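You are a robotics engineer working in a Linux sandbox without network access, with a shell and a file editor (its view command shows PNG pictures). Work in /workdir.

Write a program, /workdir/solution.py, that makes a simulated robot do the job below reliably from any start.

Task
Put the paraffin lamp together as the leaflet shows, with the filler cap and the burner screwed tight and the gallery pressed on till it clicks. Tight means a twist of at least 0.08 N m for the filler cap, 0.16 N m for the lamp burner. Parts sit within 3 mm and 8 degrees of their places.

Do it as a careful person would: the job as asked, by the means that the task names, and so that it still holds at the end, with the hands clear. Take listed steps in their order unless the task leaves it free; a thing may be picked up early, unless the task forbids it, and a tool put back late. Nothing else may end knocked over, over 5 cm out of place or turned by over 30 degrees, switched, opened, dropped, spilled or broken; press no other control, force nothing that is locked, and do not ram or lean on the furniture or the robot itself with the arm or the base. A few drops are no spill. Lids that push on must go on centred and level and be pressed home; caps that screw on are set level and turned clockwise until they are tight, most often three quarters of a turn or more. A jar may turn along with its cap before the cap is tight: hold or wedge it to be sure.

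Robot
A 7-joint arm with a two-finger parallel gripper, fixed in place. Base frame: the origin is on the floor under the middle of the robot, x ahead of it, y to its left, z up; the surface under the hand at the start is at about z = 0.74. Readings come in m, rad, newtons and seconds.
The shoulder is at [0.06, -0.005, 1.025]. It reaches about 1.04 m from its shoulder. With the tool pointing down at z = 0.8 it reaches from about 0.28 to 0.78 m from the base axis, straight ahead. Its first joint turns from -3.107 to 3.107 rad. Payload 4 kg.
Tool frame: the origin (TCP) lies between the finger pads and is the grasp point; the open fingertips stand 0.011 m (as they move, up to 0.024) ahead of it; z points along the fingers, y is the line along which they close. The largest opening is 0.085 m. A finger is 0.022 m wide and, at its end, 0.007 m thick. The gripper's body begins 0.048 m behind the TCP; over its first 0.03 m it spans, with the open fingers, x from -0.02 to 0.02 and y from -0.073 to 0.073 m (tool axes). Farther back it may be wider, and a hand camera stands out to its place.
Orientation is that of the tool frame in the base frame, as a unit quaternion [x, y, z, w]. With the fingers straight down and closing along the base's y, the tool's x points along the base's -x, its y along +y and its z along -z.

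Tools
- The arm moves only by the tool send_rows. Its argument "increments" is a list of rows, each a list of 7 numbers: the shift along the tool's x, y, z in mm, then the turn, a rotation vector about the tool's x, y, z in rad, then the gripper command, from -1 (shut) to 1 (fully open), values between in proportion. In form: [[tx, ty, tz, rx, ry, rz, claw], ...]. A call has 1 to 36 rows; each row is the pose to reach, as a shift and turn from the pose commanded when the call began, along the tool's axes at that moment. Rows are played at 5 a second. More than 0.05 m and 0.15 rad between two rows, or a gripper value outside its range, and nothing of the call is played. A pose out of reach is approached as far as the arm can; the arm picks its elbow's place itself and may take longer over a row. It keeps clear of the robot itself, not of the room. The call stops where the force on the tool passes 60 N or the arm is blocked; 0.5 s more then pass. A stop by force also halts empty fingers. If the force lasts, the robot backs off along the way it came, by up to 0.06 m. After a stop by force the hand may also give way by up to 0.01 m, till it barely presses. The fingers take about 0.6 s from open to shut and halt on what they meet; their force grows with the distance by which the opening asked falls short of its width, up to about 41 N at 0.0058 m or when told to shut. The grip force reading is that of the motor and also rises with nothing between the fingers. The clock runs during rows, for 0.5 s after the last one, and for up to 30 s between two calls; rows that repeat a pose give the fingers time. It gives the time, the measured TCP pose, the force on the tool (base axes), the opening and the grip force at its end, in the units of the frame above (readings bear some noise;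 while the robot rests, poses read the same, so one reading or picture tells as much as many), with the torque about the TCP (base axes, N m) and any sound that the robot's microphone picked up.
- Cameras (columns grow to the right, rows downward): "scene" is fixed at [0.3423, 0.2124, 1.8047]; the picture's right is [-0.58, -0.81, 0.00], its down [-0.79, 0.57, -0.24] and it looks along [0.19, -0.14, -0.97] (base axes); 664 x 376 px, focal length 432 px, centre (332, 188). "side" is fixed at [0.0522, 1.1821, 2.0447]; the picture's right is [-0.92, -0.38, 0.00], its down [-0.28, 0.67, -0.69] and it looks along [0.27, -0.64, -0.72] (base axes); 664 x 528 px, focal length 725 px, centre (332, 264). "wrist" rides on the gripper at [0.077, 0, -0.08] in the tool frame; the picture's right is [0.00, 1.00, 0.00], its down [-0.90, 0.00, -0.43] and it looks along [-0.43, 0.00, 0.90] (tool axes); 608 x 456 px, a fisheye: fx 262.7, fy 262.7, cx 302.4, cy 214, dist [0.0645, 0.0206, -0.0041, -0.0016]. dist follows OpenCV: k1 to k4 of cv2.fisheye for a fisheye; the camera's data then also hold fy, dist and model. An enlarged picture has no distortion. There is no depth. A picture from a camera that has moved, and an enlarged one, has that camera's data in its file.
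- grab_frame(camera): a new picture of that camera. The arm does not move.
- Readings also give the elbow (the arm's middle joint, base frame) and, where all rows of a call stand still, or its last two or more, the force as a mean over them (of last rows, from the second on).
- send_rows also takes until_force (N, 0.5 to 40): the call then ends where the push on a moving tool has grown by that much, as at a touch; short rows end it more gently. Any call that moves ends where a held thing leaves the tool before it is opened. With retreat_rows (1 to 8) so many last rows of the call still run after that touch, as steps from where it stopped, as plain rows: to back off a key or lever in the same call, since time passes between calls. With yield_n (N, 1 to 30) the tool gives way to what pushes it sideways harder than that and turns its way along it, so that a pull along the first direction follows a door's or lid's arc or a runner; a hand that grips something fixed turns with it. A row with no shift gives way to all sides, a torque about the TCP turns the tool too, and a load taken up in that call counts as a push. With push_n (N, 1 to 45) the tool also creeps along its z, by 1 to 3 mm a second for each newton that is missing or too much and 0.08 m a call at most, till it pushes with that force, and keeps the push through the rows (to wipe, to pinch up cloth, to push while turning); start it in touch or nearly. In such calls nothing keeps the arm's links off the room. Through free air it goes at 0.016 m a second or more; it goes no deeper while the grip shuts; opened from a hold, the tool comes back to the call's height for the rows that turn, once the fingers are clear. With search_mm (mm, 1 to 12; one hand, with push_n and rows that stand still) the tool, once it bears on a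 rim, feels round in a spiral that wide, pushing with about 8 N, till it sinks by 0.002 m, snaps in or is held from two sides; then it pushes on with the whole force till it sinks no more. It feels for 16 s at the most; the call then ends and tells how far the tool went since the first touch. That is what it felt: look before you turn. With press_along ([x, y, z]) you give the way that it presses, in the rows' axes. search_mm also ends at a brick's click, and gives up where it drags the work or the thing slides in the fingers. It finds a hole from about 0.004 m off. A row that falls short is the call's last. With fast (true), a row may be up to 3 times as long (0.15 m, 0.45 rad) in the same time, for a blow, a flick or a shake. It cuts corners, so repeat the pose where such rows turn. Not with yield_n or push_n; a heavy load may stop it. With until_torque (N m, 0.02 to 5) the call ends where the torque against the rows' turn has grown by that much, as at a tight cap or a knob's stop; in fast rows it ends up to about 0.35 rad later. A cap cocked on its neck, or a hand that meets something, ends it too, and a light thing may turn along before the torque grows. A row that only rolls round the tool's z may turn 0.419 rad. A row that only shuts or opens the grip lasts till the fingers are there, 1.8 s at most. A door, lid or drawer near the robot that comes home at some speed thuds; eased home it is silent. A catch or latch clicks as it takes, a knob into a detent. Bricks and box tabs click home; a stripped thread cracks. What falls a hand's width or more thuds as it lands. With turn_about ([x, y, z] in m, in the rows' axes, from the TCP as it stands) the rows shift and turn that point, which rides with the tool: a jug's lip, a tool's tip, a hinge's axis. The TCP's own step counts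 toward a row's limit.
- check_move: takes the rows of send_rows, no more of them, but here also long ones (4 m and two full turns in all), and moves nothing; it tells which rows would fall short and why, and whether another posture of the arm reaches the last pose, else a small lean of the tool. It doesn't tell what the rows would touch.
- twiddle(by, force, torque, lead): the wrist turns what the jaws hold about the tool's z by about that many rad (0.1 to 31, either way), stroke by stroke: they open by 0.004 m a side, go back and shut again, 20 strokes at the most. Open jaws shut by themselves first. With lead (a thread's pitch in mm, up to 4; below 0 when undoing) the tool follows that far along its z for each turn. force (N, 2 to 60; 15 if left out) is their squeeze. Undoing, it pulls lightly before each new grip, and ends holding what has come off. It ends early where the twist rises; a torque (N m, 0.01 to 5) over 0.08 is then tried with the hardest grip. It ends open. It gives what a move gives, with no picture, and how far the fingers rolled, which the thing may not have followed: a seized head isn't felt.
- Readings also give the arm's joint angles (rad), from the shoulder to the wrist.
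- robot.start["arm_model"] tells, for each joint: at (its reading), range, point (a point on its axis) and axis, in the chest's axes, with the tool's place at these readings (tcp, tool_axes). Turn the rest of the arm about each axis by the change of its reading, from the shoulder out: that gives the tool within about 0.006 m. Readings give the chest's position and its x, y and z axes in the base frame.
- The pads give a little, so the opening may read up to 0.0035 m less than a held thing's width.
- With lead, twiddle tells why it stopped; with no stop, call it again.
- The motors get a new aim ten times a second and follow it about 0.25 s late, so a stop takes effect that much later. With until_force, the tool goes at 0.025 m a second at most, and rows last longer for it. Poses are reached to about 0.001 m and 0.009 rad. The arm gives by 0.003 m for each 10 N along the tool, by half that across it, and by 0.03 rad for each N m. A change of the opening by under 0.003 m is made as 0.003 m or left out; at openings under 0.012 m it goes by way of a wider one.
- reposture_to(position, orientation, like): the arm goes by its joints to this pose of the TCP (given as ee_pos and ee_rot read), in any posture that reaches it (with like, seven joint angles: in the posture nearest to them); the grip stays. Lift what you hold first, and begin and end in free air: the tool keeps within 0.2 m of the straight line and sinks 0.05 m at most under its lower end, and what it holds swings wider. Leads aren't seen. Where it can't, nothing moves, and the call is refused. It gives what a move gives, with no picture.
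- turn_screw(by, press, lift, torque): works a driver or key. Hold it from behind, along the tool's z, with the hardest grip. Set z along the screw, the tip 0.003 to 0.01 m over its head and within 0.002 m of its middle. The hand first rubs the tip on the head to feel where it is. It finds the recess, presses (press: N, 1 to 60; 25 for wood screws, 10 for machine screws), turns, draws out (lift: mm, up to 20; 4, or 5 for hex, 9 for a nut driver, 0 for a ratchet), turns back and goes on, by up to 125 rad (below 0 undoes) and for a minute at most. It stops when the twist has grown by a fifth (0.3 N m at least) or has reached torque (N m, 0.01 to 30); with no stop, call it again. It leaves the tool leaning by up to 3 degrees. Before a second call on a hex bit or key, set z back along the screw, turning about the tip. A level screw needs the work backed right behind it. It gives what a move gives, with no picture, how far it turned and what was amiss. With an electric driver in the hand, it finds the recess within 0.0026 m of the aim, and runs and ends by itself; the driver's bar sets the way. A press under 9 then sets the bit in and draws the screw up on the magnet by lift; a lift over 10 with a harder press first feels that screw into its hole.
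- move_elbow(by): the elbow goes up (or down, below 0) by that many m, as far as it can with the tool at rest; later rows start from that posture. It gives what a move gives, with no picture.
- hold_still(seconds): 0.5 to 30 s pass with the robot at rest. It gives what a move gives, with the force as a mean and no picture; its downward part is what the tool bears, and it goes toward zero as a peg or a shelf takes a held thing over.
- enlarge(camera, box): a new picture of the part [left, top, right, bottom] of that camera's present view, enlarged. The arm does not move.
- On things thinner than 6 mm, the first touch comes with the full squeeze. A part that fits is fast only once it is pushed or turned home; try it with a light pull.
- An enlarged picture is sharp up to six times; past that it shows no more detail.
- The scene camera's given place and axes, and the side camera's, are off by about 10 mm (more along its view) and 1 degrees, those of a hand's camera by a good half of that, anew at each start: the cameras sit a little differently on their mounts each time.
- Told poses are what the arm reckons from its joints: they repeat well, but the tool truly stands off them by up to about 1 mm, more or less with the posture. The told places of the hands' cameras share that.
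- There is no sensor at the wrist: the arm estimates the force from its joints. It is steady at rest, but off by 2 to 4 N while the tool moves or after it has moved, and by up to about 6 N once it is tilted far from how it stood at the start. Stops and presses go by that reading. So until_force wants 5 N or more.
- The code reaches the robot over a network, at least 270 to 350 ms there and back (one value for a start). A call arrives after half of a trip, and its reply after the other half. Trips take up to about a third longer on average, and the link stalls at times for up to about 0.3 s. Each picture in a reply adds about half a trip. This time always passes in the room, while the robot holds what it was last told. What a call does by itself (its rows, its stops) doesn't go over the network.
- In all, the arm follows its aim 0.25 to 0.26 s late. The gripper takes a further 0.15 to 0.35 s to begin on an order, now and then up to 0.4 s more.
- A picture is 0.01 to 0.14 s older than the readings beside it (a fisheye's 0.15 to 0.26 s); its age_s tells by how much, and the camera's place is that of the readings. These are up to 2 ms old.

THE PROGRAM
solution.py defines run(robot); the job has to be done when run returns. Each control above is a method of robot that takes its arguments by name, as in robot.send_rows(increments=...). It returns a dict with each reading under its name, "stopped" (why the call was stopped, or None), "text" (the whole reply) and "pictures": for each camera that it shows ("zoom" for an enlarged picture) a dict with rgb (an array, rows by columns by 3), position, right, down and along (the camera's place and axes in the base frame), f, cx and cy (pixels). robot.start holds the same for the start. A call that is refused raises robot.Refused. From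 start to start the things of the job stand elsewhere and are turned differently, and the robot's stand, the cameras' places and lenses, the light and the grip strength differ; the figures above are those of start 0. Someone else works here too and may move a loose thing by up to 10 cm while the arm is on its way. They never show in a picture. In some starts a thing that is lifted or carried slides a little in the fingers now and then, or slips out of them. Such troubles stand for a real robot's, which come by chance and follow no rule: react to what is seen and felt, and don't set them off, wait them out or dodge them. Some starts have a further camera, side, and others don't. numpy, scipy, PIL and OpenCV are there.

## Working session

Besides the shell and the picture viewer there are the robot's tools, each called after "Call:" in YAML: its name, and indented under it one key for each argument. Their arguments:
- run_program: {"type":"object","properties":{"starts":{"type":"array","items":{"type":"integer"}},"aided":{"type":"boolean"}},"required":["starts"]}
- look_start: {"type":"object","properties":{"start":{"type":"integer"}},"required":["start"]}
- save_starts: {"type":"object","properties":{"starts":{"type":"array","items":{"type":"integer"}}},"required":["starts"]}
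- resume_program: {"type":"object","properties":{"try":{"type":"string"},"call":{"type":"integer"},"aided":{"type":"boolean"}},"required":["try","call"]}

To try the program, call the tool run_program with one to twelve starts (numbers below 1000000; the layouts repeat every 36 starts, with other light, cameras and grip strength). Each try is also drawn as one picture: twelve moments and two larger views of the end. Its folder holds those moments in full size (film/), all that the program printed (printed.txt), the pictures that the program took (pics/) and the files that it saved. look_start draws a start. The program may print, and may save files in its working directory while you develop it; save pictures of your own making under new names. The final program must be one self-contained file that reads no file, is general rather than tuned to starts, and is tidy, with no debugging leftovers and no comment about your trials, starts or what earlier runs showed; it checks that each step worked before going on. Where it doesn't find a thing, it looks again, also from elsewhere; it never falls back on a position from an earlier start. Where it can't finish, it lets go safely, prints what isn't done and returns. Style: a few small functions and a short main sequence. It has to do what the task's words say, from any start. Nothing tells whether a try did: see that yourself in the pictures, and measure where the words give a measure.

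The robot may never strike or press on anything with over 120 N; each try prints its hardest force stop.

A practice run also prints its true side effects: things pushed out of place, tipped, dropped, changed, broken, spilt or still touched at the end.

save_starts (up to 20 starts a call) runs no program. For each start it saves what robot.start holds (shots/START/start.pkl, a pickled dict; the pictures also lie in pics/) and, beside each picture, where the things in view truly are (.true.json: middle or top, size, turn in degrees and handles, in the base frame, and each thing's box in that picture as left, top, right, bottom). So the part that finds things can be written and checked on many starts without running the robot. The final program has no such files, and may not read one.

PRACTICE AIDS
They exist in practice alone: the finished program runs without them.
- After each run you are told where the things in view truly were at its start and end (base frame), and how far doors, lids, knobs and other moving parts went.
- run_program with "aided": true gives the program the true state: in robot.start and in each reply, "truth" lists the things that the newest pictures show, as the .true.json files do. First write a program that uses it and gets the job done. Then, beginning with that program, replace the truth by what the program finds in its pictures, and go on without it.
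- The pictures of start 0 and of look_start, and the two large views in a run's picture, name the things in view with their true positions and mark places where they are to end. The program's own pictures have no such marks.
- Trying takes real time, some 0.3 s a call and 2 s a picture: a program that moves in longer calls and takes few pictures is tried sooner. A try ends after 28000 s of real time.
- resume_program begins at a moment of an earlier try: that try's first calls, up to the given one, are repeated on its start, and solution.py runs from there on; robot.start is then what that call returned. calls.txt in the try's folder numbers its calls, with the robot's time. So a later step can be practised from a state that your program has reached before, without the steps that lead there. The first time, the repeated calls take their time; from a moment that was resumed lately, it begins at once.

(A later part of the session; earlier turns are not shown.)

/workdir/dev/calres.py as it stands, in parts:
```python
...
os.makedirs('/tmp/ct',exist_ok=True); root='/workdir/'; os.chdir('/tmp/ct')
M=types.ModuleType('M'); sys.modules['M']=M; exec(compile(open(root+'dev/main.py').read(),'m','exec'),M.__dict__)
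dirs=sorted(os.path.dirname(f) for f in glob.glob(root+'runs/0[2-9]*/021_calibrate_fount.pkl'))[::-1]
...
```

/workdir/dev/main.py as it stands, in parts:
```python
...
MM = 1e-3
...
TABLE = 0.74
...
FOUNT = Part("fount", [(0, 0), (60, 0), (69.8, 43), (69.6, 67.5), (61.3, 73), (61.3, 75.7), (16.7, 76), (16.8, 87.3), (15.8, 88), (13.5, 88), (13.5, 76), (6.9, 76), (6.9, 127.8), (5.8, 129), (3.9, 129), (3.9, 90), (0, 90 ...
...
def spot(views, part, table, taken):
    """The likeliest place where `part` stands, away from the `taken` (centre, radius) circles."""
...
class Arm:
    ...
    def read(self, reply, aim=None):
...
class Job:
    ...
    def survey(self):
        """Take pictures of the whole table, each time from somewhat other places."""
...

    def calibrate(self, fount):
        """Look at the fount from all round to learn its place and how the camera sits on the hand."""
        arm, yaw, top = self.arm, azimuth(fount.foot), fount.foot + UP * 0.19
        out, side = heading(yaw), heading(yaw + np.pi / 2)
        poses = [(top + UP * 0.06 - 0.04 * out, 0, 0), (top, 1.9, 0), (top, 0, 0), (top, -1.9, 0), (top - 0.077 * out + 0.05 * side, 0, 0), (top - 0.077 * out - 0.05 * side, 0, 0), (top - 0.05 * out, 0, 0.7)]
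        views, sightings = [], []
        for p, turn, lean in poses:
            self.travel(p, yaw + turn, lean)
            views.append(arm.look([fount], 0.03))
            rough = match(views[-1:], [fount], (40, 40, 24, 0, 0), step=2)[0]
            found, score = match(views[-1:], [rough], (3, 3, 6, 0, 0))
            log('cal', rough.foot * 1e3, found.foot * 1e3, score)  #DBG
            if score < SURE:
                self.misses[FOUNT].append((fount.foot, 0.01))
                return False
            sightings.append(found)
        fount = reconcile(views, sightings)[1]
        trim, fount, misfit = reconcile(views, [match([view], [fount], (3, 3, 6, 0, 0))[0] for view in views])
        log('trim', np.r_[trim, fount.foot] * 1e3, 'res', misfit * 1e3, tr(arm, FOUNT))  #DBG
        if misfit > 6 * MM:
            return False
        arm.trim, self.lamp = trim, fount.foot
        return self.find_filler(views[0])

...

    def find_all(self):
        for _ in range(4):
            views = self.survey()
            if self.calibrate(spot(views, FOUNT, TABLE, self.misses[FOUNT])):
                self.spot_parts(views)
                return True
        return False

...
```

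```bash
cd /workdir && python3 - <<'E'
s=open('dev/main.py').read()
def rep(a,b):
    global s
    assert s.count(a)==1,a
    s=s.replace(a,b)
rep("if misfit > 6 * MM:","if misfit > tolerance:")
rep("def calibrate(self, fount):","def calibrate(self, fount, tolerance):")
rep('''    def find_all(self):
        for _ in range(4):
            views = self.survey()
            if self.calibrate(spot(views, FOUNT, TABLE, self.misses[FOUNT])):
''','''    def find_all(self):
        """Views that disagree once may mean a moved fount; if they go on, it is the arm's own error."""
        for tolerance in (2, 4, 6, 8):
            views = self.survey()
            if self.calibrate(spot(views, FOUNT, TABLE, self.misses[FOUNT]), tolerance * MM):
''')
open('dev/main.py','w').write(s)
E
cp dev/main.py dev/main11.py; grep -v '#DBG' dev/main.py > dev/final11.py && cp dev/final11.py solution.py && python3 -m py_compile solution.py && diff dev/final10.py solution.py
```

```text
502c502
<     def calibrate(self, fount):
---
>     def calibrate(self, fount, tolerance):
519c519
<         if misfit > 2 * MM:
---
>         if misfit > tolerance:
531c531,532
<         for _ in range(4):
---
>         """Views that disagree once may mean a moved fount; if they go on, it is the arm's own error."""
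>         for tolerance in (2, 4, 6, 8):
533c534
<             if self.calibrate(spot(views, FOUNT, TABLE, self.misses[FOUNT])):
---
>             if self.calibrate(spot(views, FOUNT, TABLE, self.misses[FOUNT]), tolerance * MM):
559c560
<             if score > SURE and np.hypot(*off[:2]) < slack and abs(off[2]) < 2 * MM and body.axes[2, 2] > np.cos(0.07):
---
>             if score > SURE and np.hypot(*off[:2]) < slack and abs(off[2]) < 2.5 * MM and body.axes[2, 2] > np.cos(0.07):
```

Call:
run_program:
  starts: [50016,50017,50018,50019,50020,50021,50022,50023,50024,50025,50026,50027]

```text
start 50016: the program ran to its end; ended at 861 s after 413 calls; force stops 0; side effects: none; picture: runs/053_start50016/film.png
truly, at the start (base frame, m): green lamp fount middle [0.69, -0.04, 0.804], turned 90.0 degrees; wick sleeve middle [0.73, -0.23, 0.771], turned 90.0 degrees; flame spreader middle [0.65, -0.225, 0.765], turned 90.0 degrees; shade ring middle [0.7, 0.143, 0.749], turned 84.0 degrees; glass chimney middle [0.758, 0.369, 0.805], turned -155.0 degrees; white lamp shade middle [0.595, 0.248, 0.787], turned 84.0 degrees; smoke cap middle [0.57, -0.23, 0.759], turned 90.0 degrees; filler cap middle [0.758, -0.437, 0.747], turned -90.0 degrees; lamp burner middle [0.65, -0.345, 0.769], turned 90.0 degrees; chimney gallery middle [0.57, -0.345, 0.754], turned -180.0 degrees; lamp leaflet middle [0.394, -0.043, 0.873], turned 91.0 degrees; blue lamp tray middle [0.65, -0.285, 0.752], turned 90.0 degrees
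truly, at the end (base frame, m): green lamp fount middle [0.69, -0.039, 0.804], turned 87.0 degrees; wick sleeve middle [0.69, -0.039, 0.843], turned 106.0 degrees; flame spreader middle [0.691, -0.039, 0.869], turned 93.0 degrees; shade ring middle [0.69, -0.039, 0.85], turned 56.0 degrees; glass chimney middle [0.691, -0.039, 0.927], turned 174.0 degrees; white lamp shade middle [0.69, -0.04, 0.891], turned 52.0 degrees; smoke cap middle [0.69, -0.039, 0.998], turned 111.0 degrees; filler cap middle [0.726, -0.007, 0.824], turned -27.0 degrees; lamp burner middle [0.688, -0.034, 0.842], turned -65.0 degrees; chimney gallery middle [0.69, -0.039, 0.867], turned -150.0 degrees; lamp leaflet middle [0.394, -0.043, 0.873], turned 91.0 degrees; red lamp tray middle [0.647, 0.196, 0.745], turned 84.0 degrees; blue lamp tray middle [0.65, -0.285, 0.752], turned 90.0 degrees
truly, parts that move: barrel pump handle turns from 0 (shut) to 40 (open) degrees: -0 at the start, -0 to -0 on the way, -0 at the end
The lamp is assembled.

start 50017: the program ran to its end; ended at 1003 s after 465 calls; force stops 0; side effects: none; picture: runs/053_start50017/film.png
truly, at the start (base frame, m): green lamp fount middle [0.68, -0.057, 0.804], turned -112.0 degrees; wick sleeve middle [0.57, 0.13, 0.771], turned -90.0 degrees; flame spreader middle [0.65, 0.125, 0.765], turned -90.0 degrees; shade ring middle [0.585, -0.25, 0.749], turned -88.0 degrees; glass chimney middle [0.502, -0.465, 0.805], turned -153.0 degrees; white lamp shade middle [0.704, -0.34, 0.787], turned -88.0 degrees; smoke cap middle [0.73, 0.13, 0.759], turned -90.0 degrees; filler cap middle [0.449, 0.323, 0.747], turned 166.0 degrees; lamp burner middle [0.65, 0.245, 0.769], turned -90.0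 degrees; chimney gallery middle [0.73, 0.245, 0.754], turned 0.0 degrees; blue lamp tray middle [0.65, 0.185, 0.752], turned -90.0 degrees
truly, at the end (base frame, m): green lamp fount middle [0.68, -0.058, 0.804], turned -113.0 degrees; wick sleeve middle [0.68, -0.057, 0.843], turned -118.0 degrees; flame spreader middle [0.68, -0.058, 0.869], turned -106.0 degrees; shade ring middle [0.68, -0.057, 0.85], turned -65.0 degrees; glass chimney middle [0.68, -0.057, 0.927], turned -112.0 degrees; white lamp shade middle [0.681, -0.057, 0.891], turned -66.0 degrees; smoke cap middle [0.68, -0.057, 0.998], turned -107.0 degrees; filler cap middle [0.636, -0.076, 0.824], turned 117.0 degrees; lamp burner middle [0.677, -0.062, 0.842], turned 49.0 degrees; chimney gallery middle [0.68, -0.058, 0.867], turned -25.0 degrees; blue lamp tray middle [0.649, 0.185, 0.752], turned -90.0 degrees; lamp leaflet middle [0.919, 0.042, 0.873], turned -92.0 degrees; red lamp tray middle [0.644, -0.296, 0.745], turned -88.0 degrees
The lamp is assembled.

start 50018: the program ran to its end; ended at 995 s after 466 calls; force stops 0; side effects: none; picture: runs/053_start50018/film.png
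truly, at the start (base frame, m): green lamp fount middle [0.605, 0.107, 0.804], turned -155.0 degrees; wick sleeve middle [0.73, -0.08, 0.771], turned 90.0 degrees; flame spreader middle [0.65, -0.075, 0.765], turned 90.0 degrees; shade ring middle [0.715, 0.331, 0.749], turned 88.0 degrees; glass chimney middle [0.743, 0.514, 0.805], turned -141.0 degrees; white lamp shade middle [0.602, 0.428, 0.787], turned 88.0 degrees; smoke cap middle [0.57, -0.08, 0.759], turned 90.0 degrees; filler cap middle [0.749, -0.174, 0.751], turned 175.0 degrees; lamp burner middle [0.65, -0.196, 0.769], turned 90.0 degrees; chimney gallery middle [0.57, -0.195, 0.754], turned 180.0 degrees; blue lamp tray middle [0.65, -0.135, 0.752], turned 90.0 degrees
truly, at the end (base frame, m): green lamp fount middle [0.603, 0.104, 0.804], turned -162.0 degrees; wick sleeve middle [0.604, 0.104, 0.843], turned 106.0 degrees; flame spreader middle [0.603, 0.104, 0.869], turned 109.0 degrees; shade ring middle [0.603, 0.104, 0.85], turned 71.0 degrees; glass chimney middle [0.604, 0.104, 0.927], turned -168.0 degrees; white lamp shade middle [0.604, 0.103, 0.891], turned 61.0 degrees; smoke cap middle [0.604, 0.103, 0.998], turned 110.0 degrees; filler cap middle [0.56, 0.126, 0.824], turned -93.0 degrees; lamp burner middle [0.6, 0.109, 0.842], turned -64.0 degrees; chimney gallery middle [0.603, 0.104, 0.867], turned -148.0 degrees; lamp leaflet middle [0.373, 0.113, 0.873], turned 92.0 degrees; blue lamp tray middle [0.65, -0.135, 0.752], turned 90.0 degrees
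truly, parts that move: barrel pump handle turns from 0 (shut) to 40 (open) degrees: -0 at the start, -0 to -0 on the way, -0 at the end
The lamp is assembled.

start 50019: the program ran to its end; ended at 911 s after 411 calls; force stops 0; side effects: none; picture: runs/053_start50019/film.png
truly, at the start (base frame, m): green lamp fount middle [0.616, -0.037, 0.804], turned -44.0 degrees; wick sleeve middle [0.73, -0.23, 0.771], turned 90.0 degrees; flame spreader middle [0.65, -0.225, 0.765], turned 90.0 degrees; shade ring middle [0.708, 0.157, 0.749], turned 90.0 degrees; glass chimney middle [0.834, 0.351, 0.805], turned 50.0 degrees; white lamp shade middle [0.592, 0.251, 0.787], turned 90.0 degrees; smoke cap middle [0.57, -0.23, 0.759], turned 90.0 degrees; filler cap middle [0.854, -0.381, 0.747], turned -72.0 degrees; lamp burner middle [0.65, -0.346, 0.769], turned 90.0 degrees; chimney gallery middle [0.57, -0.345, 0.754], turned 180.0 degrees; lamp leaflet middle [0.383, -0.041, 0.873], turned 91.0 degrees
truly, at the end (base frame, m): green lamp fount middle [0.617, -0.037, 0.804], turned -41.0 degrees; wick sleeve middle [0.617, -0.038, 0.843], turned 111.0 degrees; flame spreader middle [0.617, -0.037, 0.869], turned 107.0 degrees; shade ring middle [0.617, -0.037, 0.85], turned 53.0 degrees; glass chimney middle [0.618, -0.038, 0.927], turned 19.0 degrees; white lamp shade middle [0.618, -0.037, 0.891], turned 65.0 degrees; smoke cap middle [0.617, -0.037, 0.998], turned 111.0 degrees; filler cap middle [0.62, -0.085, 0.824], turned 5.0 degrees; lamp burner middle [0.614, -0.033, 0.842], turned -61.0 degrees; chimney gallery middle [0.617, -0.037, 0.867], turned -150.0 degrees; lamp leaflet middle [0.383, -0.041, 0.873], turned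 91.0 degrees; red lamp tray middle [0.65, 0.205, 0.745], turned 90.0 degrees
truly, parts that move: barrel pump handle turns from 0 (shut) to 40 (open) degrees: -0 at the start, -0 to -0 on the way, -0 at the end
The lamp is assembled.

start 50020: the program ran to its end; ended at 871 s after 410 calls; force stops 0; side effects: none; picture: runs/053_start50020/film.png
truly, at the start (base frame, m): green lamp fount middle [0.697, -0.064, 0.804], turned 154.0 degrees; wick sleeve middle [0.57, 0.13, 0.771], turned -90.0 degrees; flame spreader middle [0.65, 0.125, 0.765], turned -90.0 degrees; shade ring middle [0.592, -0.259, 0.749], turned -90.0 degrees; glass chimney middle [0.462, -0.44, 0.805], turned 143.0 degrees; white lamp shade middle [0.708, -0.354, 0.787], turned -90.0 degrees; smoke cap middle [0.73, 0.13, 0.759], turned -90.0 degrees; filler cap middle [0.458, 0.316, 0.747], turned -140.0 degrees; lamp burner middle [0.65, 0.245, 0.769], turned -90.0 degrees; chimney gallery middle [0.73, 0.245, 0.754], turned 0.0 degrees
truly, at the end (base frame, m): green lamp fount middle [0.698, -0.063, 0.804], turned 148.0 degrees; wick sleeve middle [0.699, -0.063, 0.843], turned -115.0 degrees; flame spreader middle [0.699, -0.063, 0.869], turned -108.0 degrees; shade ring middle [0.699, -0.063, 0.85], turned -65.0 degrees; glass chimney middle [0.698, -0.063, 0.927], turned -175.0 degrees; white lamp shade middle [0.699, -0.064, 0.891], turned -68.0 degrees; smoke cap middle [0.699, -0.063, 0.998], turned -107.0 degrees; filler cap middle [0.687, -0.017, 0.824], turned 151.0 degrees; lamp burner middle [0.696, -0.068, 0.842], turned 59.0 degrees; chimney gallery middle [0.698, -0.063, 0.867], turned -25.0 degrees; lamp leaflet middle [0.919,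 -0.049, 0.873], turned -90.0 degrees; blue lamp tray middle [0.65, 0.185, 0.752], turned -90.0 degrees; red lamp tray middle [0.65, -0.307, 0.745], turned -90.0 degrees
The lamp is assembled.

start 50021: the program ran to its end; ended at 895 s after 412 calls; force stops 0; side effects: none; picture: runs/053_start50021/film.png
truly, at the start (base frame, m): green lamp fount middle [0.61, -0.16, 0.804], turned -90.0 degrees; wick sleeve middle [0.57, 0.03, 0.771], turned -90.0 degrees; flame spreader middle [0.65, 0.025, 0.765], turned -90.0 degrees; shade ring middle [0.592, -0.357, 0.749], turned -90.0 degrees; glass chimney middle [0.457, -0.537, 0.805], turned 94.0 degrees; white lamp shade middle [0.708, -0.451, 0.787], turned -90.0 degrees; smoke cap middle [0.73, 0.03, 0.759], turned -90.0 degrees; filler cap middle [0.534, 0.24, 0.747], turned 49.0 degrees; lamp burner middle [0.65, 0.145, 0.769], turned -90.0 degrees; chimney gallery middle [0.73, 0.145, 0.754], turned 0.0 degrees
truly, at the end (base frame, m): green lamp fount middle [0.61, -0.16, 0.804], turned -92.0 degrees; wick sleeve middle [0.611, -0.16, 0.843], turned -118.0 degrees; flame spreader middle [0.611, -0.16, 0.869], turned -126.0 degrees; shade ring middle [0.61, -0.16, 0.85], turned -75.0 degrees; glass chimney middle [0.611, -0.16, 0.927], turned 131.0 degrees; white lamp shade middle [0.611, -0.16, 0.891], turned -72.0 degrees; smoke cap middle [0.611, -0.16, 0.998], turned -109.0 degrees; filler cap middle [0.575, -0.193, 0.824], turned 22.0 degrees; lamp burner middle [0.608, -0.165, 0.842], turned 60.0 degrees; chimney gallery middle [0.61, -0.16, 0.867], turned -29.0 degrees; blue lamp tray middle [0.65, 0.085, 0.752], turned -90.0 degrees
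The lamp is assembled.

start 50022: the program ran to its end; ended at 881 s after 412 calls; force stops 0; side effects: none; picture: runs/053_start50022/film.png
truly, at the start (base frame, m): green lamp fount middle [0.668, -0.071, 0.804], turned -165.0 degrees; wick sleeve middle [0.57, 0.13, 0.771], turned -90.0 degrees; flame spreader middle [0.65, 0.125, 0.765], turned -90.0 degrees; shade ring middle [0.592, -0.257, 0.749], turned -90.0 degrees; glass chimney middle [0.542, -0.465, 0.805], turned -59.0 degrees; white lamp shade middle [0.708, -0.351, 0.787], turned -90.0 degrees; smoke cap middle [0.73, 0.13, 0.759], turned -90.0 degrees; filler cap middle [0.593, 0.201, 0.751], turned -68.0 degrees; lamp burner middle [0.65, 0.245, 0.769], turned -90.0 degrees; chimney gallery middle [0.73, 0.245, 0.754], turned 0.0 degrees; blue lamp tray middle [0.65, 0.185, 0.752], turned -90.0 degrees
truly, at the end (base frame, m): green lamp fount middle [0.668, -0.073, 0.804], turned -172.0 degrees; wick sleeve middle [0.669, -0.073, 0.843], turned -114.0 degrees; flame spreader middle [0.669, -0.073, 0.869], turned -109.0 degrees; shade ring middle [0.669, -0.073, 0.85], turned -67.0 degrees; glass chimney middle [0.669, -0.073, 0.927], turned -22.0 degrees; white lamp shade middle [0.669, -0.073, 0.891], turned -68.0 degrees; smoke cap middle [0.669, -0.073, 0.998], turned -108.0 degrees; filler cap middle [0.63, -0.045, 0.824], turned -100.0 degrees; lamp burner middle [0.666, -0.078, 0.842], turned 58.0 degrees; chimney gallery middle [0.668, -0.073, 0.867], turned -27.0 degrees; lamp leaflet middle [0.915, -0.027, 0.873], turned -88.0 degrees; red lamp tray middle [0.65, -0.305, 0.745], turned -90.0 degrees; blue lamp tray middle [0.65, 0.185, 0.752],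 turned -90.0 degrees
The lamp is assembled.

start 50023: the program ran to its end; ended at 872 s after 409 calls; force stops 0; side effects: none; picture: runs/053_start50023/film.png
truly, at the start (base frame, m): green lamp fount middle [0.63, -0.119, 0.804], turned 164.0 degrees; wick sleeve middle [0.524, 0.088, 0.771], turned -90.0 degrees; flame spreader middle [0.604, 0.082, 0.765], turned -90.0 degrees; shade ring middle [0.555, -0.325, 0.749], turned -86.0 degrees; glass chimney middle [0.425, -0.499, 0.805], turned -142.0 degrees; white lamp shade middle [0.677, -0.411, 0.787], turned -86.0 degrees; smoke cap middle [0.684, 0.087, 0.759], turned -90.0 degrees; filler cap middle [0.529, 0.157, 0.751], turned 94.0 degrees; lamp burner middle [0.605, 0.202, 0.769], turned -90.0 degrees; chimney gallery middle [0.685, 0.201, 0.754], turned 0.0 degrees; blue lamp tray middle [0.605, 0.142, 0.752], turned -90.0 degrees
truly, at the end (base frame, m): green lamp fount middle [0.63, -0.119, 0.804], turned 164.0 degrees; wick sleeve middle [0.631, -0.118, 0.843], turned -131.0 degrees; flame spreader middle [0.631, -0.119, 0.869], turned -113.0 degrees; shade ring middle [0.631, -0.119, 0.85], turned -68.0 degrees; glass chimney middle [0.63, -0.119, 0.927], turned -100.0 degrees; white lamp shade middle [0.631, -0.12, 0.891], turned -63.0 degrees; smoke cap middle [0.63, -0.119, 0.998], turned -111.0 degrees; filler cap middle [0.607, -0.077, 0.824], turned 35.0 degrees; lamp burner middle [0.628, -0.124, 0.842], turned 58.0 degrees; chimney gallery middle [0.63, -0.119, 0.867], turned -30.0 degrees; lamp leaflet middle [0.878, -0.05, 0.873], turned -89.0 degrees; blue lamp tray middle [0.604, 0.142, 0.752], turned -90.0 degrees
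The lamp is assembled.

start 50024: the program ran to its end; ended at 865 s after 410 calls; force stops 0; side effects: none; picture: runs/053_start50024/film.png
truly, at the start (base frame, m): green lamp fount middle [0.61, -0.06, 0.804], turned -90.0 degrees; wick sleeve middle [0.58, 0.136, 0.771], turned -90.0 degrees; flame spreader middle [0.66, 0.131, 0.765], turned -90.0 degrees; shade ring middle [0.592, -0.257, 0.749], turned -90.0 degrees; glass chimney middle [0.472, -0.448, 0.805], turned 91.0 degrees; white lamp shade middle [0.708, -0.351, 0.787], turned -90.0 degrees; smoke cap middle [0.74, 0.135, 0.759], turned -90.0 degrees; filler cap middle [0.5, 0.259, 0.747], turned -161.0 degrees; lamp burner middle [0.661, 0.251, 0.769], turned -90.0 degrees; chimney gallery middle [0.741, 0.25, 0.754], turned 0.0 degrees; blue lamp tray middle [0.661, 0.191, 0.752], turned -90.0 degrees
truly, at the end (base frame, m): green lamp fount middle [0.611, -0.061, 0.804], turned -93.0 degrees; wick sleeve middle [0.612, -0.06, 0.843], turned -122.0 degrees; flame spreader middle [0.611, -0.061, 0.869], turned -109.0 degrees; shade ring middle [0.611, -0.061, 0.85], turned -66.0 degrees; glass chimney middle [0.611, -0.061, 0.927], turned 132.0 degrees; white lamp shade middle [0.612, -0.06, 0.891], turned -68.0 degrees; smoke cap middle [0.611, -0.061, 0.998], turned -108.0 degrees; filler cap middle [0.575, -0.093, 0.824], turned 165.0 degrees; lamp burner middle [0.608, -0.065, 0.842], turned 60.0 degrees; chimney gallery middle [0.611, -0.061, 0.867], turned -27.0 degrees
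The lamp is assembled.

start 50025: the program ran to its end; ended at 850 s after 409 calls; force stops 0; side effects: none; picture: runs/053_start50025/film.png
truly, at the start (base frame, m): green lamp fount middle [0.61, -0.06, 0.804], turned -90.0 degrees; wick sleeve middle [0.57, 0.13, 0.771], turned -90.0 degrees; flame spreader middle [0.65, 0.125, 0.765], turned -90.0 degrees; shade ring middle [0.593, -0.29, 0.749], turned -94.0 degrees; glass chimney middle [0.564, -0.424, 0.809], turned -58.0 degrees; white lamp shade middle [0.701, -0.392, 0.787], turned -94.0 degrees; smoke cap middle [0.73, 0.13, 0.759], turned -90.0 degrees; filler cap middle [0.486, 0.313, 0.747], turned -104.0 degrees; lamp burner middle [0.65, 0.245, 0.769], turned -90.0 degrees; chimney gallery middle [0.73, 0.245, 0.754], turned 0.0 degrees; blue lamp tray middle [0.65, 0.185, 0.752], turned -90.0 degrees
truly, at the end (base frame, m): green lamp fount middle [0.611, -0.059, 0.804], turned -93.0 degrees; wick sleeve middle [0.611, -0.059, 0.843], turned -113.0 degrees; flame spreader middle [0.611, -0.059, 0.869], turned -108.0 degrees; shade ring middle [0.611, -0.059, 0.85], turned -66.0 degrees; glass chimney middle [0.61, -0.059, 0.927], turned -24.0 degrees; white lamp shade middle [0.612, -0.058, 0.891], turned -69.0 degrees; smoke cap middle [0.611, -0.059, 0.998], turned -107.0 degrees; filler cap middle [0.575, -0.092, 0.824], turned -143.0 degrees; lamp burner middle [0.608, -0.064, 0.842], turned 61.0 degrees; chimney gallery middle [0.611, -0.059, 0.867], turned -24.0 degrees; blue lamp tray middle [0.65, 0.185, 0.752], turned -90.0 degrees
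The lamp is assembled.

start 50026: the program ran to its end; ended at 876 s after 411 calls; force stops 0; side effects: none; picture: runs/053_start50026/film.png
truly, at the start (base frame, m): green lamp fount middle [0.626, -0.002, 0.804], turned 109.0 degrees; wick sleeve middle [0.712, -0.197, 0.771], turned 92.0 degrees; flame spreader middle [0.632, -0.196, 0.765], turned 92.0 degrees; shade ring middle [0.702, 0.205, 0.749], turned 86.0 degrees; glass chimney middle [0.722, 0.32, 0.809], turned 86.0 degrees; white lamp shade middle [0.593, 0.307, 0.787], turned 86.0 degrees; smoke cap middle [0.552, -0.204, 0.759], turned 92.0 degrees; filler cap middle [0.858, -0.241, 0.747], turned 2.0 degrees; lamp burner middle [0.636, -0.316, 0.769], turned 92.0 degrees; chimney gallery middle [0.556, -0.318, 0.754], turned -178.0 degrees; lamp leaflet middle [0.384, -0.052, 0.873], turned 93.0 degrees; blue lamp tray middle [0.634, -0.255, 0.752], turned 92.0 degrees
truly, at the end (base frame, m): green lamp fount middle [0.627, -0.001, 0.804], turned 105.0 degrees; wick sleeve middle [0.627, -0.001, 0.843], turned 110.0 degrees; flame spreader middle [0.627, -0.001, 0.869], turned 110.0 degrees; shade ring middle [0.627, -0.001, 0.85], turned 59.0 degrees; glass chimney middle [0.627, -0.001, 0.927], turned 59.0 degrees; white lamp shade middle [0.627, -0.002, 0.891], turned 55.0 degrees; smoke cap middle [0.627, -0.001, 0.998], turned 115.0 degrees; filler cap middle [0.651, 0.04, 0.824], turned 65.0 degrees; lamp burner middle [0.624, 0.004, 0.842], turned -63.0 degrees; chimney gallery middle [0.627, -0.001, 0.867], turned -145.0 degrees; lamp leaflet middle [0.384, -0.052, 0.873], turned 93.0 degrees; blue lamp tray middle [0.633, -0.256, 0.752], turned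 92.0 degrees
truly, parts that move: barrel pump handle turns from 0 (shut) to 40 (open) degrees: -0 at the start, -0 to -0 on the way, -0 at the end
The lamp is assembled.

start 50027: the program ran to its end; ended at 872 s after 411 calls; force stops 0; side effects: none; picture: runs/053_start50027/film.png
truly, at the start (base frame, m): green lamp fount middle [0.61, -0.16, 0.804], turned -90.0 degrees; wick sleeve middle [0.57, 0.03, 0.771], turned -90.0 degrees; flame spreader middle [0.65, 0.025, 0.765], turned -90.0 degrees; shade ring middle [0.599, -0.392, 0.749], turned -86.0 degrees; glass chimney middle [0.49, -0.466, 0.805], turned -2.0 degrees; white lamp shade middle [0.72, -0.478, 0.787], turned -86.0 degrees; smoke cap middle [0.73, 0.03, 0.759], turned -90.0 degrees; filler cap middle [0.445, 0.1, 0.747], turned 150.0 degrees; lamp burner middle [0.65, 0.145, 0.769], turned -90.0 degrees; chimney gallery middle [0.73, 0.145, 0.754], turned 0.0 degrees; red lamp tray middle [0.66, -0.436, 0.745], turned -86.0 degrees
truly, at the end (base frame, m): green lamp fount middle [0.61, -0.16, 0.804], turned -91.0 degrees; wick sleeve middle [0.61, -0.16, 0.843], turned -110.0 degrees; flame spreader middle [0.61, -0.16, 0.869], turned -109.0 degrees; shade ring middle [0.61, -0.16, 0.85], turned -76.0 degrees; glass chimney middle [0.61, -0.16, 0.927], turned 29.0 degrees; white lamp shade middle [0.61, -0.161, 0.891], turned -67.0 degrees; smoke cap middle [0.609, -0.16, 0.998], turned -109.0 degrees; filler cap middle [0.575, -0.194, 0.824], turned 137.0 degrees; lamp burner middle [0.607, -0.165, 0.842], turned 60.0 degrees; chimney gallery middle [0.61, -0.16, 0.867], turned -29.0 degrees; blue lamp tray middle [0.65, 0.085, 0.752], turned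 -90.0 degrees
The lamp is assembled.
```

Call:
run_program:
  starts: [50028,50029,50030,50031,50032,50033,50034,50035,50036,50037,50038,50039]

```text
start 50028: the program ran to its end; ended at 887 s after 411 calls; force stops 0; side effects: none; picture: runs/054_start50028/film.png
truly, at the start (base frame, m): green lamp fount middle [0.614, 0.002, 0.804], turned 152.0 degrees; wick sleeve middle [0.73, -0.18, 0.771], turned 90.0 degrees; flame spreader middle [0.65, -0.175, 0.765], turned 90.0 degrees; shade ring middle [0.708, 0.207, 0.749], turned 90.0 degrees; glass chimney middle [0.751, 0.416, 0.805], turned 132.0 degrees; white lamp shade middle [0.592, 0.301, 0.787], turned 90.0 degrees; smoke cap middle [0.57, -0.18, 0.759], turned 90.0 degrees; filler cap middle [0.809, -0.245, 0.747], turned -157.0 degrees; lamp burner middle [0.65, -0.296, 0.769], turned 90.0 degrees; chimney gallery middle [0.57, -0.295, 0.754], turned 180.0 degrees; lamp leaflet middle [0.384, -0.009, 0.873], turned 94.0 degrees; red lamp tray middle [0.65, 0.255, 0.745], turned 90.0 degrees
truly, at the end (base frame, m): green lamp fount middle [0.611, 0.001, 0.804], turned 146.0 degrees; wick sleeve middle [0.611, 0.001, 0.843], turned 105.0 degrees; flame spreader middle [0.611, 0.001, 0.869], turned 106.0 degrees; shade ring middle [0.611, 0.001, 0.85], turned 60.0 degrees; glass chimney middle [0.611, 0.001, 0.927], turned 102.0 degrees; white lamp shade middle [0.612, 0.001, 0.891], turned 61.0 degrees; smoke cap middle [0.611, 0.001, 0.998], turned 109.0 degrees; filler cap middle [0.602, 0.048, 0.824], turned -175.0 degrees; lamp burner middle [0.609, 0.006, 0.842], turned -65.0 degrees; chimney gallery middle [0.611, 0.001, 0.867], turned -149.0 degrees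; lamp leaflet middle [0.384, -0.009, 0.873], turned 94.0 degrees; blue lamp tray middle [0.65, -0.235, 0.752], turned 90.0 degrees
truly, parts that move: barrel pump handle turns from 0 (shut) to 40 (open) degrees: -0 at the start, -0 to -0 on the way, -0 at the end
The lamp is assembled.

start 50029: the program ran to its end; ended at 876 s after 422 calls; force stops 0; side effects: none; picture: runs/054_start50029/film.png
truly, at the start (base frame, m): green lamp fount middle [0.69, 0.01, 0.804], turned 90.0 degrees; wick sleeve middle [0.73, -0.18, 0.771], turned 90.0 degrees; flame spreader middle [0.65, -0.175, 0.765], turned 90.0 degrees; shade ring middle [0.708, 0.207, 0.749], turned 90.0 degrees; glass chimney middle [0.809, 0.286, 0.805], turned 179.0 degrees; white lamp shade middle [0.592, 0.301, 0.787], turned 90.0 degrees; smoke cap middle [0.57, -0.18, 0.759], turned 90.0 degrees; filler cap middle [0.759, -0.322, 0.751], turned 79.0 degrees; lamp burner middle [0.65, -0.296, 0.769], turned 90.0 degrees; chimney gallery middle [0.57, -0.295, 0.754], turned 180.0 degrees; lamp leaflet middle [0.391, -0.066, 0.873], turned 92.0 degrees; blue lamp tray middle [0.65, -0.235, 0.752], turned 90.0 degrees
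truly, at the end (base frame, m): green lamp fount middle [0.69, 0.011, 0.804], turned 89.0 degrees; wick sleeve middle [0.69, 0.011, 0.843], turned 112.0 degrees; flame spreader middle [0.69, 0.011, 0.869], turned 107.0 degrees; shade ring middle [0.69, 0.011, 0.85], turned 121.0 degrees; glass chimney middle [0.691, 0.011, 0.927], turned 159.0 degrees; white lamp shade middle [0.691, 0.011, 0.891], turned 62.0 degrees; smoke cap middle [0.691, 0.011, 0.998], turned 110.0 degrees; filler cap middle [0.724, 0.044, 0.824], turned 130.0 degrees; lamp burner middle [0.687, 0.015, 0.842], turned -63.0 degrees; chimney gallery middle [0.69, 0.011, 0.867], turned -149.0 degrees; lamp leaflet middle [0.391, -0.066, 0.873], turned 92.0 degrees; blue lamp tray middle [0.65, -0.235, 0.752], turned 90.0 degrees; red lamp tray middle [0.65, 0.255, 0.745], turned 90.0 degrees
truly, parts that move: barrel pump handle turns from 0 (shut) to 40 (open) degrees: -0 at the start, -0 to -0 on the way, -0 at the end
The lamp is assembled.

start 50030: the program ran to its end; ended at 861 s after 412 calls; force stops 0; side effects: none; picture: runs/054_start50030/film.png
truly, at the start (base frame, m): green lamp fount middle [0.632, -0.106, 0.804], turned -106.0 degrees; wick sleeve middle [0.54, 0.086, 0.771], turned -88.0 degrees; flame spreader middle [0.62, 0.085, 0.765], turned -88.0 degrees; shade ring middle [0.542, -0.307, 0.749], turned -90.0 degrees; glass chimney middle [0.475, -0.516, 0.805], turned 108.0 degrees; white lamp shade middle [0.658, -0.401, 0.787], turned -90.0 degrees; smoke cap middle [0.699, 0.093, 0.759], turned -88.0 degrees; filler cap middle [0.403, 0.145, 0.747], turned -134.0 degrees; lamp burner middle [0.615, 0.205, 0.769], turned -88.0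 degrees; chimney gallery middle [0.695, 0.208, 0.754], turned 2.0 degrees; blue lamp tray middle [0.617, 0.145, 0.752], turned -88.0 degrees
truly, at the end (base frame, m): green lamp fount middle [0.633, -0.107, 0.804], turned -111.0 degrees; wick sleeve middle [0.633, -0.107, 0.843], turned -111.0 degrees; flame spreader middle [0.633, -0.107, 0.869], turned -107.0 degrees; shade ring middle [0.633, -0.108, 0.85], turned -70.0 degrees; glass chimney middle [0.633, -0.107, 0.927], turned 149.0 degrees; white lamp shade middle [0.633, -0.108, 0.891], turned -67.0 degrees; smoke cap middle [0.633, -0.108, 0.998], turned -107.0 degrees; filler cap middle [0.589, -0.127, 0.824], turned -176.0 degrees; lamp burner middle [0.63, -0.112, 0.842], turned 60.0 degrees; chimney gallery middle [0.633, -0.107, 0.867], turned -26.0 degrees; lamp leaflet middle [0.869, -0.125, 0.873], turned -93.0 degrees; blue lamp tray middle [0.617, 0.144, 0.752], turned -88.0 degrees; red lamp tray middle [0.6, -0.355, 0.745], turned -90.0 degrees
The lamp is assembled.

start 50031: the program ran to its end; ended at 871 s after 412 calls; force stops 0; side effects: none; picture: runs/054_start50031/film.png
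truly, at the start (base frame, m): green lamp fount middle [0.693, -0.034, 0.804], turned -83.0 degrees; wick sleeve middle [0.57, 0.13, 0.771], turned -90.0 degrees; flame spreader middle [0.65, 0.125, 0.765], turned -90.0 degrees; shade ring middle [0.582, -0.264, 0.749], turned -87.0 degrees; glass chimney middle [0.596, -0.388, 0.809], turned -72.0 degrees; white lamp shade middle [0.703, -0.352, 0.787], turned -87.0 degrees; smoke cap middle [0.73, 0.13, 0.759], turned -90.0 degrees; filler cap middle [0.444, 0.327, 0.747], turned 90.0 degrees; lamp burner middle [0.65, 0.245, 0.769], turned -90.0 degrees; chimney gallery middle [0.73, 0.245, 0.754], turned 0.0 degrees; blue lamp tray middle [0.65, 0.185, 0.752], turned -90.0 degrees
truly, at the end (base frame, m): green lamp fount middle [0.696, -0.035, 0.804], turned -88.0 degrees; wick sleeve middle [0.697, -0.035, 0.843], turned -119.0 degrees; flame spreader middle [0.696, -0.035, 0.869], turned -105.0 degrees; shade ring middle [0.696, -0.035, 0.85], turned -63.0 degrees; glass chimney middle [0.696, -0.035, 0.927], turned -39.0 degrees; white lamp shade middle [0.696, -0.035, 0.891], turned -61.0 degrees; smoke cap middle [0.696, -0.035, 0.998], turned -104.0 degrees; filler cap middle [0.663, -0.07, 0.824], turned 61.0 degrees; lamp burner middle [0.694, -0.04, 0.842], turned 64.0 degrees; chimney gallery middle [0.696, -0.035, 0.867], turned -23.0 degrees; lamp leaflet middle [0.924, 0.034, 0.873], turned -91.0 degrees; blue lamp tray middle [0.65, 0.185, 0.752], turned -90.0 degrees
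The lamp is assembled.

start 50032: the program ran to its end; ended at 863 s after 412 calls; force stops 0; side effects: none; picture: runs/054_start50032/film.png
truly, at the start (base frame, m): green lamp fount middle [0.61, -0.16, 0.804], turned -90.0 degrees; wick sleeve middle [0.592, 0.048, 0.771], turned -90.0 degrees; flame spreader middle [0.672, 0.044, 0.765], turned -90.0 degrees; shade ring middle [0.594, -0.394, 0.749], turned -86.0 degrees; glass chimney middle [0.495, -0.475, 0.805], turned 61.0 degrees; white lamp shade middle [0.717, -0.479, 0.787], turned -86.0 degrees; smoke cap middle [0.752, 0.049, 0.759], turned -90.0 degrees; filler cap middle [0.495, 0.141, 0.747], turned 24.0 degrees; lamp burner middle [0.672, 0.164, 0.769], turned -90.0 degrees; chimney gallery middle [0.752, 0.164, 0.754], turned 0.0 degrees
truly, at the end (base frame, m): green lamp fount middle [0.609, -0.16, 0.804], turned -93.0 degrees; wick sleeve middle [0.61, -0.161, 0.843], turned -114.0 degrees; flame spreader middle [0.61, -0.16, 0.869], turned -111.0 degrees; shade ring middle [0.61, -0.161, 0.85], turned -77.0 degrees; glass chimney middle [0.609, -0.16, 0.927], turned 92.0 degrees; white lamp shade middle [0.61, -0.162, 0.891], turned -66.0 degrees; smoke cap middle [0.609, -0.161, 0.998], turned -111.0 degrees; filler cap middle [0.574, -0.192, 0.824], turned 5.0 degrees; lamp burner middle [0.607, -0.165, 0.842], turned 57.0 degrees; chimney gallery middle [0.609, -0.16, 0.867], turned -30.0 degrees
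The lamp is assembled.

start 50033: the program ran to its end; ended at 885 s after 410 calls; force stops 0; side effects: none; picture: runs/054_start50033/film.png
truly, at the start (base frame, m): green lamp fount middle [0.61, -0.16, 0.804], turned -90.0 degrees; wick sleeve middle [0.57, 0.03, 0.771], turned -90.0 degrees; flame spreader middle [0.65, 0.025, 0.765], turned -90.0 degrees; shade ring middle [0.592, -0.357, 0.749], turned -90.0 degrees; glass chimney middle [0.459, -0.541, 0.805], turned 31.0 degrees; white lamp shade middle [0.708, -0.451, 0.787], turned -90.0 degrees; smoke cap middle [0.73, 0.03, 0.759], turned -90.0 degrees; filler cap middle [0.463, 0.199, 0.747], turned -151.0 degrees; lamp burner middle [0.65, 0.145, 0.769], turned -90.0 degrees; chimney gallery middle [0.73, 0.145, 0.754], turned 0.0 degrees; blue lamp tray middle [0.65, 0.085, 0.752], turned -90.0 degrees
truly, at the end (base frame, m): green lamp fount middle [0.611, -0.161, 0.804], turned -90.0 degrees; wick sleeve middle [0.611, -0.161, 0.843], turned -110.0 degrees; flame spreader middle [0.611, -0.16, 0.869], turned -109.0 degrees; shade ring middle [0.611, -0.161, 0.85], turned -76.0 degrees; glass chimney middle [0.611, -0.162, 0.927], turned 68.0 degrees; white lamp shade middle [0.611, -0.161, 0.891], turned -71.0 degrees; smoke cap middle [0.611, -0.161, 0.998], turned -109.0 degrees; filler cap middle [0.576, -0.195, 0.824], turned -176.0 degrees; lamp burner middle [0.608, -0.165, 0.842], turned 60.0 degrees; chimney gallery middle [0.611, -0.161, 0.867], turned -29.0 degrees; blue lamp tray middle [0.65, 0.085, 0.752], turned -90.0 degrees
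The lamp is assembled.

start 50034: the program ran to its end; ended at 892 s after 411 calls; force stops 0; side effects: none; picture: runs/054_start50034/film.png
truly, at the start (base frame, m): green lamp fount middle [0.69, 0.06, 0.804], turned 90.0 degrees; wick sleeve middle [0.73, -0.13, 0.771], turned 90.0 degrees; flame spreader middle [0.65, -0.125, 0.765], turned 90.0 degrees; shade ring middle [0.708, 0.257, 0.749], turned 90.0 degrees; glass chimney middle [0.809, 0.422, 0.805], turned -23.0 degrees; white lamp shade middle [0.592, 0.351, 0.787], turned 90.0 degrees; smoke cap middle [0.57, -0.13, 0.759], turned 90.0 degrees; filler cap middle [0.804, -0.335, 0.747], turned -143.0 degrees; lamp burner middle [0.65, -0.246, 0.769], turned 90.0 degrees; chimney gallery middle [0.57, -0.245, 0.754], turned 180.0 degrees; lamp leaflet middle [0.385, 0.03, 0.873], turned 92.0 degrees
truly, at the end (base frame, m): green lamp fount middle [0.691, 0.061, 0.804], turned 89.0 degrees; wick sleeve middle [0.691, 0.06, 0.843], turned 107.0 degrees; flame spreader middle [0.691, 0.061, 0.869], turned 107.0 degrees; shade ring middle [0.691, 0.061, 0.85], turned 65.0 degrees; glass chimney middle [0.691, 0.061, 0.927], turned -47.0 degrees; white lamp shade middle [0.692, 0.061, 0.891], turned 62.0 degrees; smoke cap middle [0.692, 0.061, 0.998], turned 109.0 degrees; filler cap middle [0.725, 0.094, 0.824], turned -89.0 degrees; lamp burner middle [0.689, 0.065, 0.842], turned -63.0 degrees; chimney gallery middle [0.691, 0.061, 0.867], turned -149.0 degrees; lamp leaflet middle [0.385, 0.03, 0.873], turned 92.0 degrees; blue lamp tray middle [0.65, -0.185, 0.752], turned 90.0 degrees; red lamp tray middle [0.65, 0.305, 0.745], turned 90.0 degrees
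The lamp is assembled.

start 50035: the program ran to its end; ended at 907 s after 409 calls; force stops 0; side effects: none; picture: runs/054_start50035/film.png
truly, at the start (base frame, m): green lamp fount middle [0.61, -0.16, 0.804], turned -90.0 degrees; wick sleeve middle [0.587, 0.044, 0.771], turned -90.0 degrees; flame spreader middle [0.667, 0.039, 0.765], turned -90.0 degrees; shade ring middle [0.604, -0.37, 0.749], turned -102.0 degrees; glass chimney middle [0.47, -0.554, 0.805], turned -75.0 degrees; white lamp shade middle [0.697, -0.486, 0.787], turned -102.0 degrees; smoke cap middle [0.747, 0.044, 0.759], turned -90.0 degrees; filler cap middle [0.572, 0.109, 0.751], turned 44.0 degrees; lamp burner middle [0.667, 0.16, 0.769], turned -90.0 degrees; chimney gallery middle [0.747, 0.159, 0.754], turned 0.0 degrees; blue lamp tray middle [0.667, 0.099, 0.752], turned -90.0 degrees
truly, at the end (base frame, m): green lamp fount middle [0.61, -0.16, 0.804], turned -92.0 degrees; wick sleeve middle [0.611, -0.16, 0.843], turned -120.0 degrees; flame spreader middle [0.61, -0.161, 0.869], turned -110.0 degrees; shade ring middle [0.61, -0.16, 0.85], turned -76.0 degrees; glass chimney middle [0.61, -0.16, 0.927], turned -35.0 degrees; white lamp shade middle [0.611, -0.16, 0.891], turned -82.0 degrees; smoke cap middle [0.61, -0.16, 0.998], turned -110.0 degrees; filler cap middle [0.575, -0.193, 0.824], turned 78.0 degrees; lamp burner middle [0.607, -0.165, 0.842], turned 58.0 degrees; chimney gallery middle [0.61, -0.16, 0.867], turned -30.0 degrees
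The lamp is assembled.

start 50036: the program ran to its end; ended at 867 s after 410 calls; force stops 0; side effects: none; picture: runs/054_start50036/film.png
truly, at the start (base frame, m): green lamp fount middle [0.56, -0.11, 0.804], turned -90.0 degrees; wick sleeve middle [0.524, 0.102, 0.771], turned -93.0 degrees; flame spreader middle [0.603, 0.092, 0.765], turned -93.0 degrees; shade ring middle [0.543, -0.324, 0.749], turned -90.0 degrees; glass chimney middle [0.447, -0.479, 0.805], turned 36.0 degrees; white lamp shade middle [0.659, -0.417, 0.787], turned -90.0 degrees; smoke cap middle [0.684, 0.092, 0.759], turned -93.0 degrees; filler cap middle [0.545, 0.167, 0.751], turned -80.0 degrees; lamp burner middle [0.611, 0.212, 0.769], turned -93.0 degrees; chimney gallery middle [0.69, 0.207, 0.754], turned -3.0 degrees
truly, at the end (base frame, m): green lamp fount middle [0.562, -0.113, 0.804], turned -100.0 degrees; wick sleeve middle [0.563, -0.113, 0.843], turned -126.0 degrees; flame spreader middle [0.563, -0.113, 0.869], turned -115.0 degrees; shade ring middle [0.562, -0.112, 0.85], turned -73.0 degrees; glass chimney middle [0.562, -0.112, 0.927], turned 75.0 degrees; white lamp shade middle [0.562, -0.113, 0.891], turned -68.0 degrees; smoke cap middle [0.562, -0.112, 0.998], turned -114.0 degrees; filler cap middle [0.523, -0.14, 0.824], turned -115.0 degrees; lamp burner middle [0.559, -0.116, 0.842], turned 46.0 degrees; chimney gallery middle [0.562, -0.113, 0.867], turned -35.0 degrees
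The lamp is assembled.

start 50037: the program ran to its end; ended at 865 s after 411 calls; force stops 0; side effects: none; picture: runs/054_start50037/film.png
truly, at the start (base frame, m): green lamp fount middle [0.633, -0.033, 0.804], turned -176.0 degrees; wick sleeve middle [0.726, -0.268, 0.771], turned 84.0 degrees; flame spreader middle [0.647, -0.255, 0.765], turned 84.0 degrees; shade ring middle [0.7, 0.169, 0.749], turned 91.0 degrees; glass chimney middle [0.859, 0.332, 0.805], turned 176.0 degrees; white lamp shade middle [0.583, 0.261, 0.787], turned 91.0 degrees; smoke cap middle [0.567, -0.251, 0.759], turned 84.0 degrees; filler cap middle [0.714, -0.343, 0.751], turned -126.0 degrees; lamp burner middle [0.635, -0.374, 0.769], turned 84.0 degrees; chimney gallery middle [0.555, -0.366, 0.754], turned 174.0 degrees; lamp leaflet middle [0.386, -0.037, 0.873], turned 88.0 degrees
truly, at the end (base frame, m): green lamp fount middle [0.633, -0.032, 0.804], turned 179.0 degrees; wick sleeve middle [0.633, -0.032, 0.843], turned 103.0 degrees; flame spreader middle [0.634, -0.032, 0.869], turned 104.0 degrees; shade ring middle [0.633, -0.032, 0.85], turned 56.0 degrees; glass chimney middle [0.634, -0.032, 0.927], turned 151.0 degrees; white lamp shade middle [0.634, -0.033, 0.891], turned 57.0 degrees; smoke cap middle [0.633, -0.032, 0.998], turned 107.0 degrees; filler cap middle [0.6, 0.003, 0.824], turned -129.0 degrees; lamp burner middle [0.632, -0.027, 0.842], turned -75.0 degrees; chimney gallery middle [0.633, -0.032, 0.867], turned -148.0 degrees; lamp leaflet middle [0.386, -0.037, 0.873], turned 88.0 degrees; red lamp tray middle [0.642, 0.216, 0.745], turned 91.0 degrees
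truly, parts that move: barrel pump handle turns from 0 (shut) to 40 (open) degrees: -0 at the start, -0 to -0 on the way, -0 at the end
The lamp is assembled.

start 50038: the program ran to its end; ended at 876 s after 410 calls; force stops 0; side effects: none; picture: runs/054_start50038/film.png
truly, at the start (base frame, m): green lamp fount middle [0.609, -0.026, 0.804], turned -1.0 degrees; wick sleeve middle [0.73, -0.18, 0.771], turned 90.0 degrees; flame spreader middle [0.65, -0.175, 0.765], turned 90.0 degrees; shade ring middle [0.708, 0.207, 0.749], turned 90.0 degrees; glass chimney middle [0.716, 0.415, 0.805], turned 121.0 degrees; white lamp shade middle [0.592, 0.301, 0.787], turned 90.0 degrees; smoke cap middle [0.57, -0.18, 0.759], turned 90.0 degrees; filler cap middle [0.813, -0.246, 0.747], turned 48.0 degrees; lamp burner middle [0.65, -0.295, 0.769], turned 90.0 degrees; chimney gallery middle [0.57, -0.295, 0.754], turned -180.0 degrees; lamp leaflet middle [0.405, -0.092, 0.873], turned 90.0 degrees; blue lamp tray middle [0.65, -0.235, 0.752], turned 90.0 degrees
truly, at the end (base frame, m): green lamp fount middle [0.613, -0.027, 0.804], turned -10.0 degrees; wick sleeve middle [0.613, -0.027, 0.843], turned 99.0 degrees; flame spreader middle [0.613, -0.026, 0.869], turned 103.0 degrees; shade ring middle [0.612, -0.027, 0.85], turned 57.0 degrees; glass chimney middle [0.612, -0.027, 0.927], turned 86.0 degrees; white lamp shade middle [0.613, -0.027, 0.891], turned 58.0 degrees; smoke cap middle [0.612, -0.027, 0.998], turned 107.0 degrees; filler cap middle [0.64, -0.066, 0.824], turned 29.0 degrees; lamp burner middle [0.611, -0.022, 0.842], turned -71.0 degrees; chimney gallery middle [0.613, -0.027, 0.867], turned -153.0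 degrees; lamp leaflet middle [0.405, -0.092, 0.873], turned 90.0 degrees; blue lamp tray middle [0.65, -0.235, 0.752], turned 90.0 degrees
truly, parts that move: barrel pump handle turns from 0 (shut) to 40 (open) degrees: -0 at the start, -0 to -0 on the way, -0 at the end
The lamp is assembled.

start 50039: the program ran to its end; ended at 996 s after 507 calls; force stops 0; side effects: none; picture: runs/054_start50039/film.png
truly, at the start (base frame, m): green lamp fount middle [0.69, -0.04, 0.804], turned 90.0 degrees; wick sleeve middle [0.73, -0.23, 0.771], turned 90.0 degrees; flame spreader middle [0.65, -0.225, 0.765], turned 90.0 degrees; shade ring middle [0.716, 0.184, 0.749], turned 91.0 degrees; glass chimney middle [0.804, 0.305, 0.805], turned -165.0 degrees; white lamp shade middle [0.598, 0.276, 0.787], turned 91.0 degrees; smoke cap middle [0.57, -0.23, 0.759], turned 90.0 degrees; filler cap middle [0.711, -0.305, 0.751], turned 41.0 degrees; lamp burner middle [0.65, -0.345, 0.769], turned 90.0 degrees; chimney gallery middle [0.57, -0.345, 0.754], turned -180.0 degrees; lamp leaflet middle [0.388, -0.09, 0.873], turned 85.0 degrees
truly, at the end (base frame, m): green lamp fount middle [0.691, -0.039, 0.804], turned 89.0 degrees; wick sleeve middle [0.692, -0.038, 0.843], turned 107.0 degrees; flame spreader middle [0.691, -0.038, 0.869], turned 107.0 degrees; shade ring middle [0.691, -0.039, 0.85], turned 56.0 degrees; glass chimney middle [0.691, -0.038, 0.927], turned 169.0 degrees; white lamp shade middle [0.692, -0.039, 0.891], turned 61.0 degrees; smoke cap middle [0.691, -0.039, 0.998], turned 111.0 degrees; filler cap middle [0.726, -0.005, 0.824], turned 53.0 degrees; lamp burner middle [0.689, -0.034, 0.842], turned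 -63.0 degrees; chimney gallery middle [0.691, -0.039, 0.867], turned -149.0 degrees; lamp leaflet middle [0.388, -0.09, 0.873], turned 85.0 degrees; blue lamp tray middle [0.65, -0.285, 0.752], turned 90.0 degrees; red lamp tray middle [0.657, 0.231, 0.745], turned 91.0 degrees
truly, parts that move: barrel pump handle turns from 0 (shut) to 40 (open) degrees: -0 at the start, -0 to -0 on the way, -0 at the end
The lamp is assembled.
```

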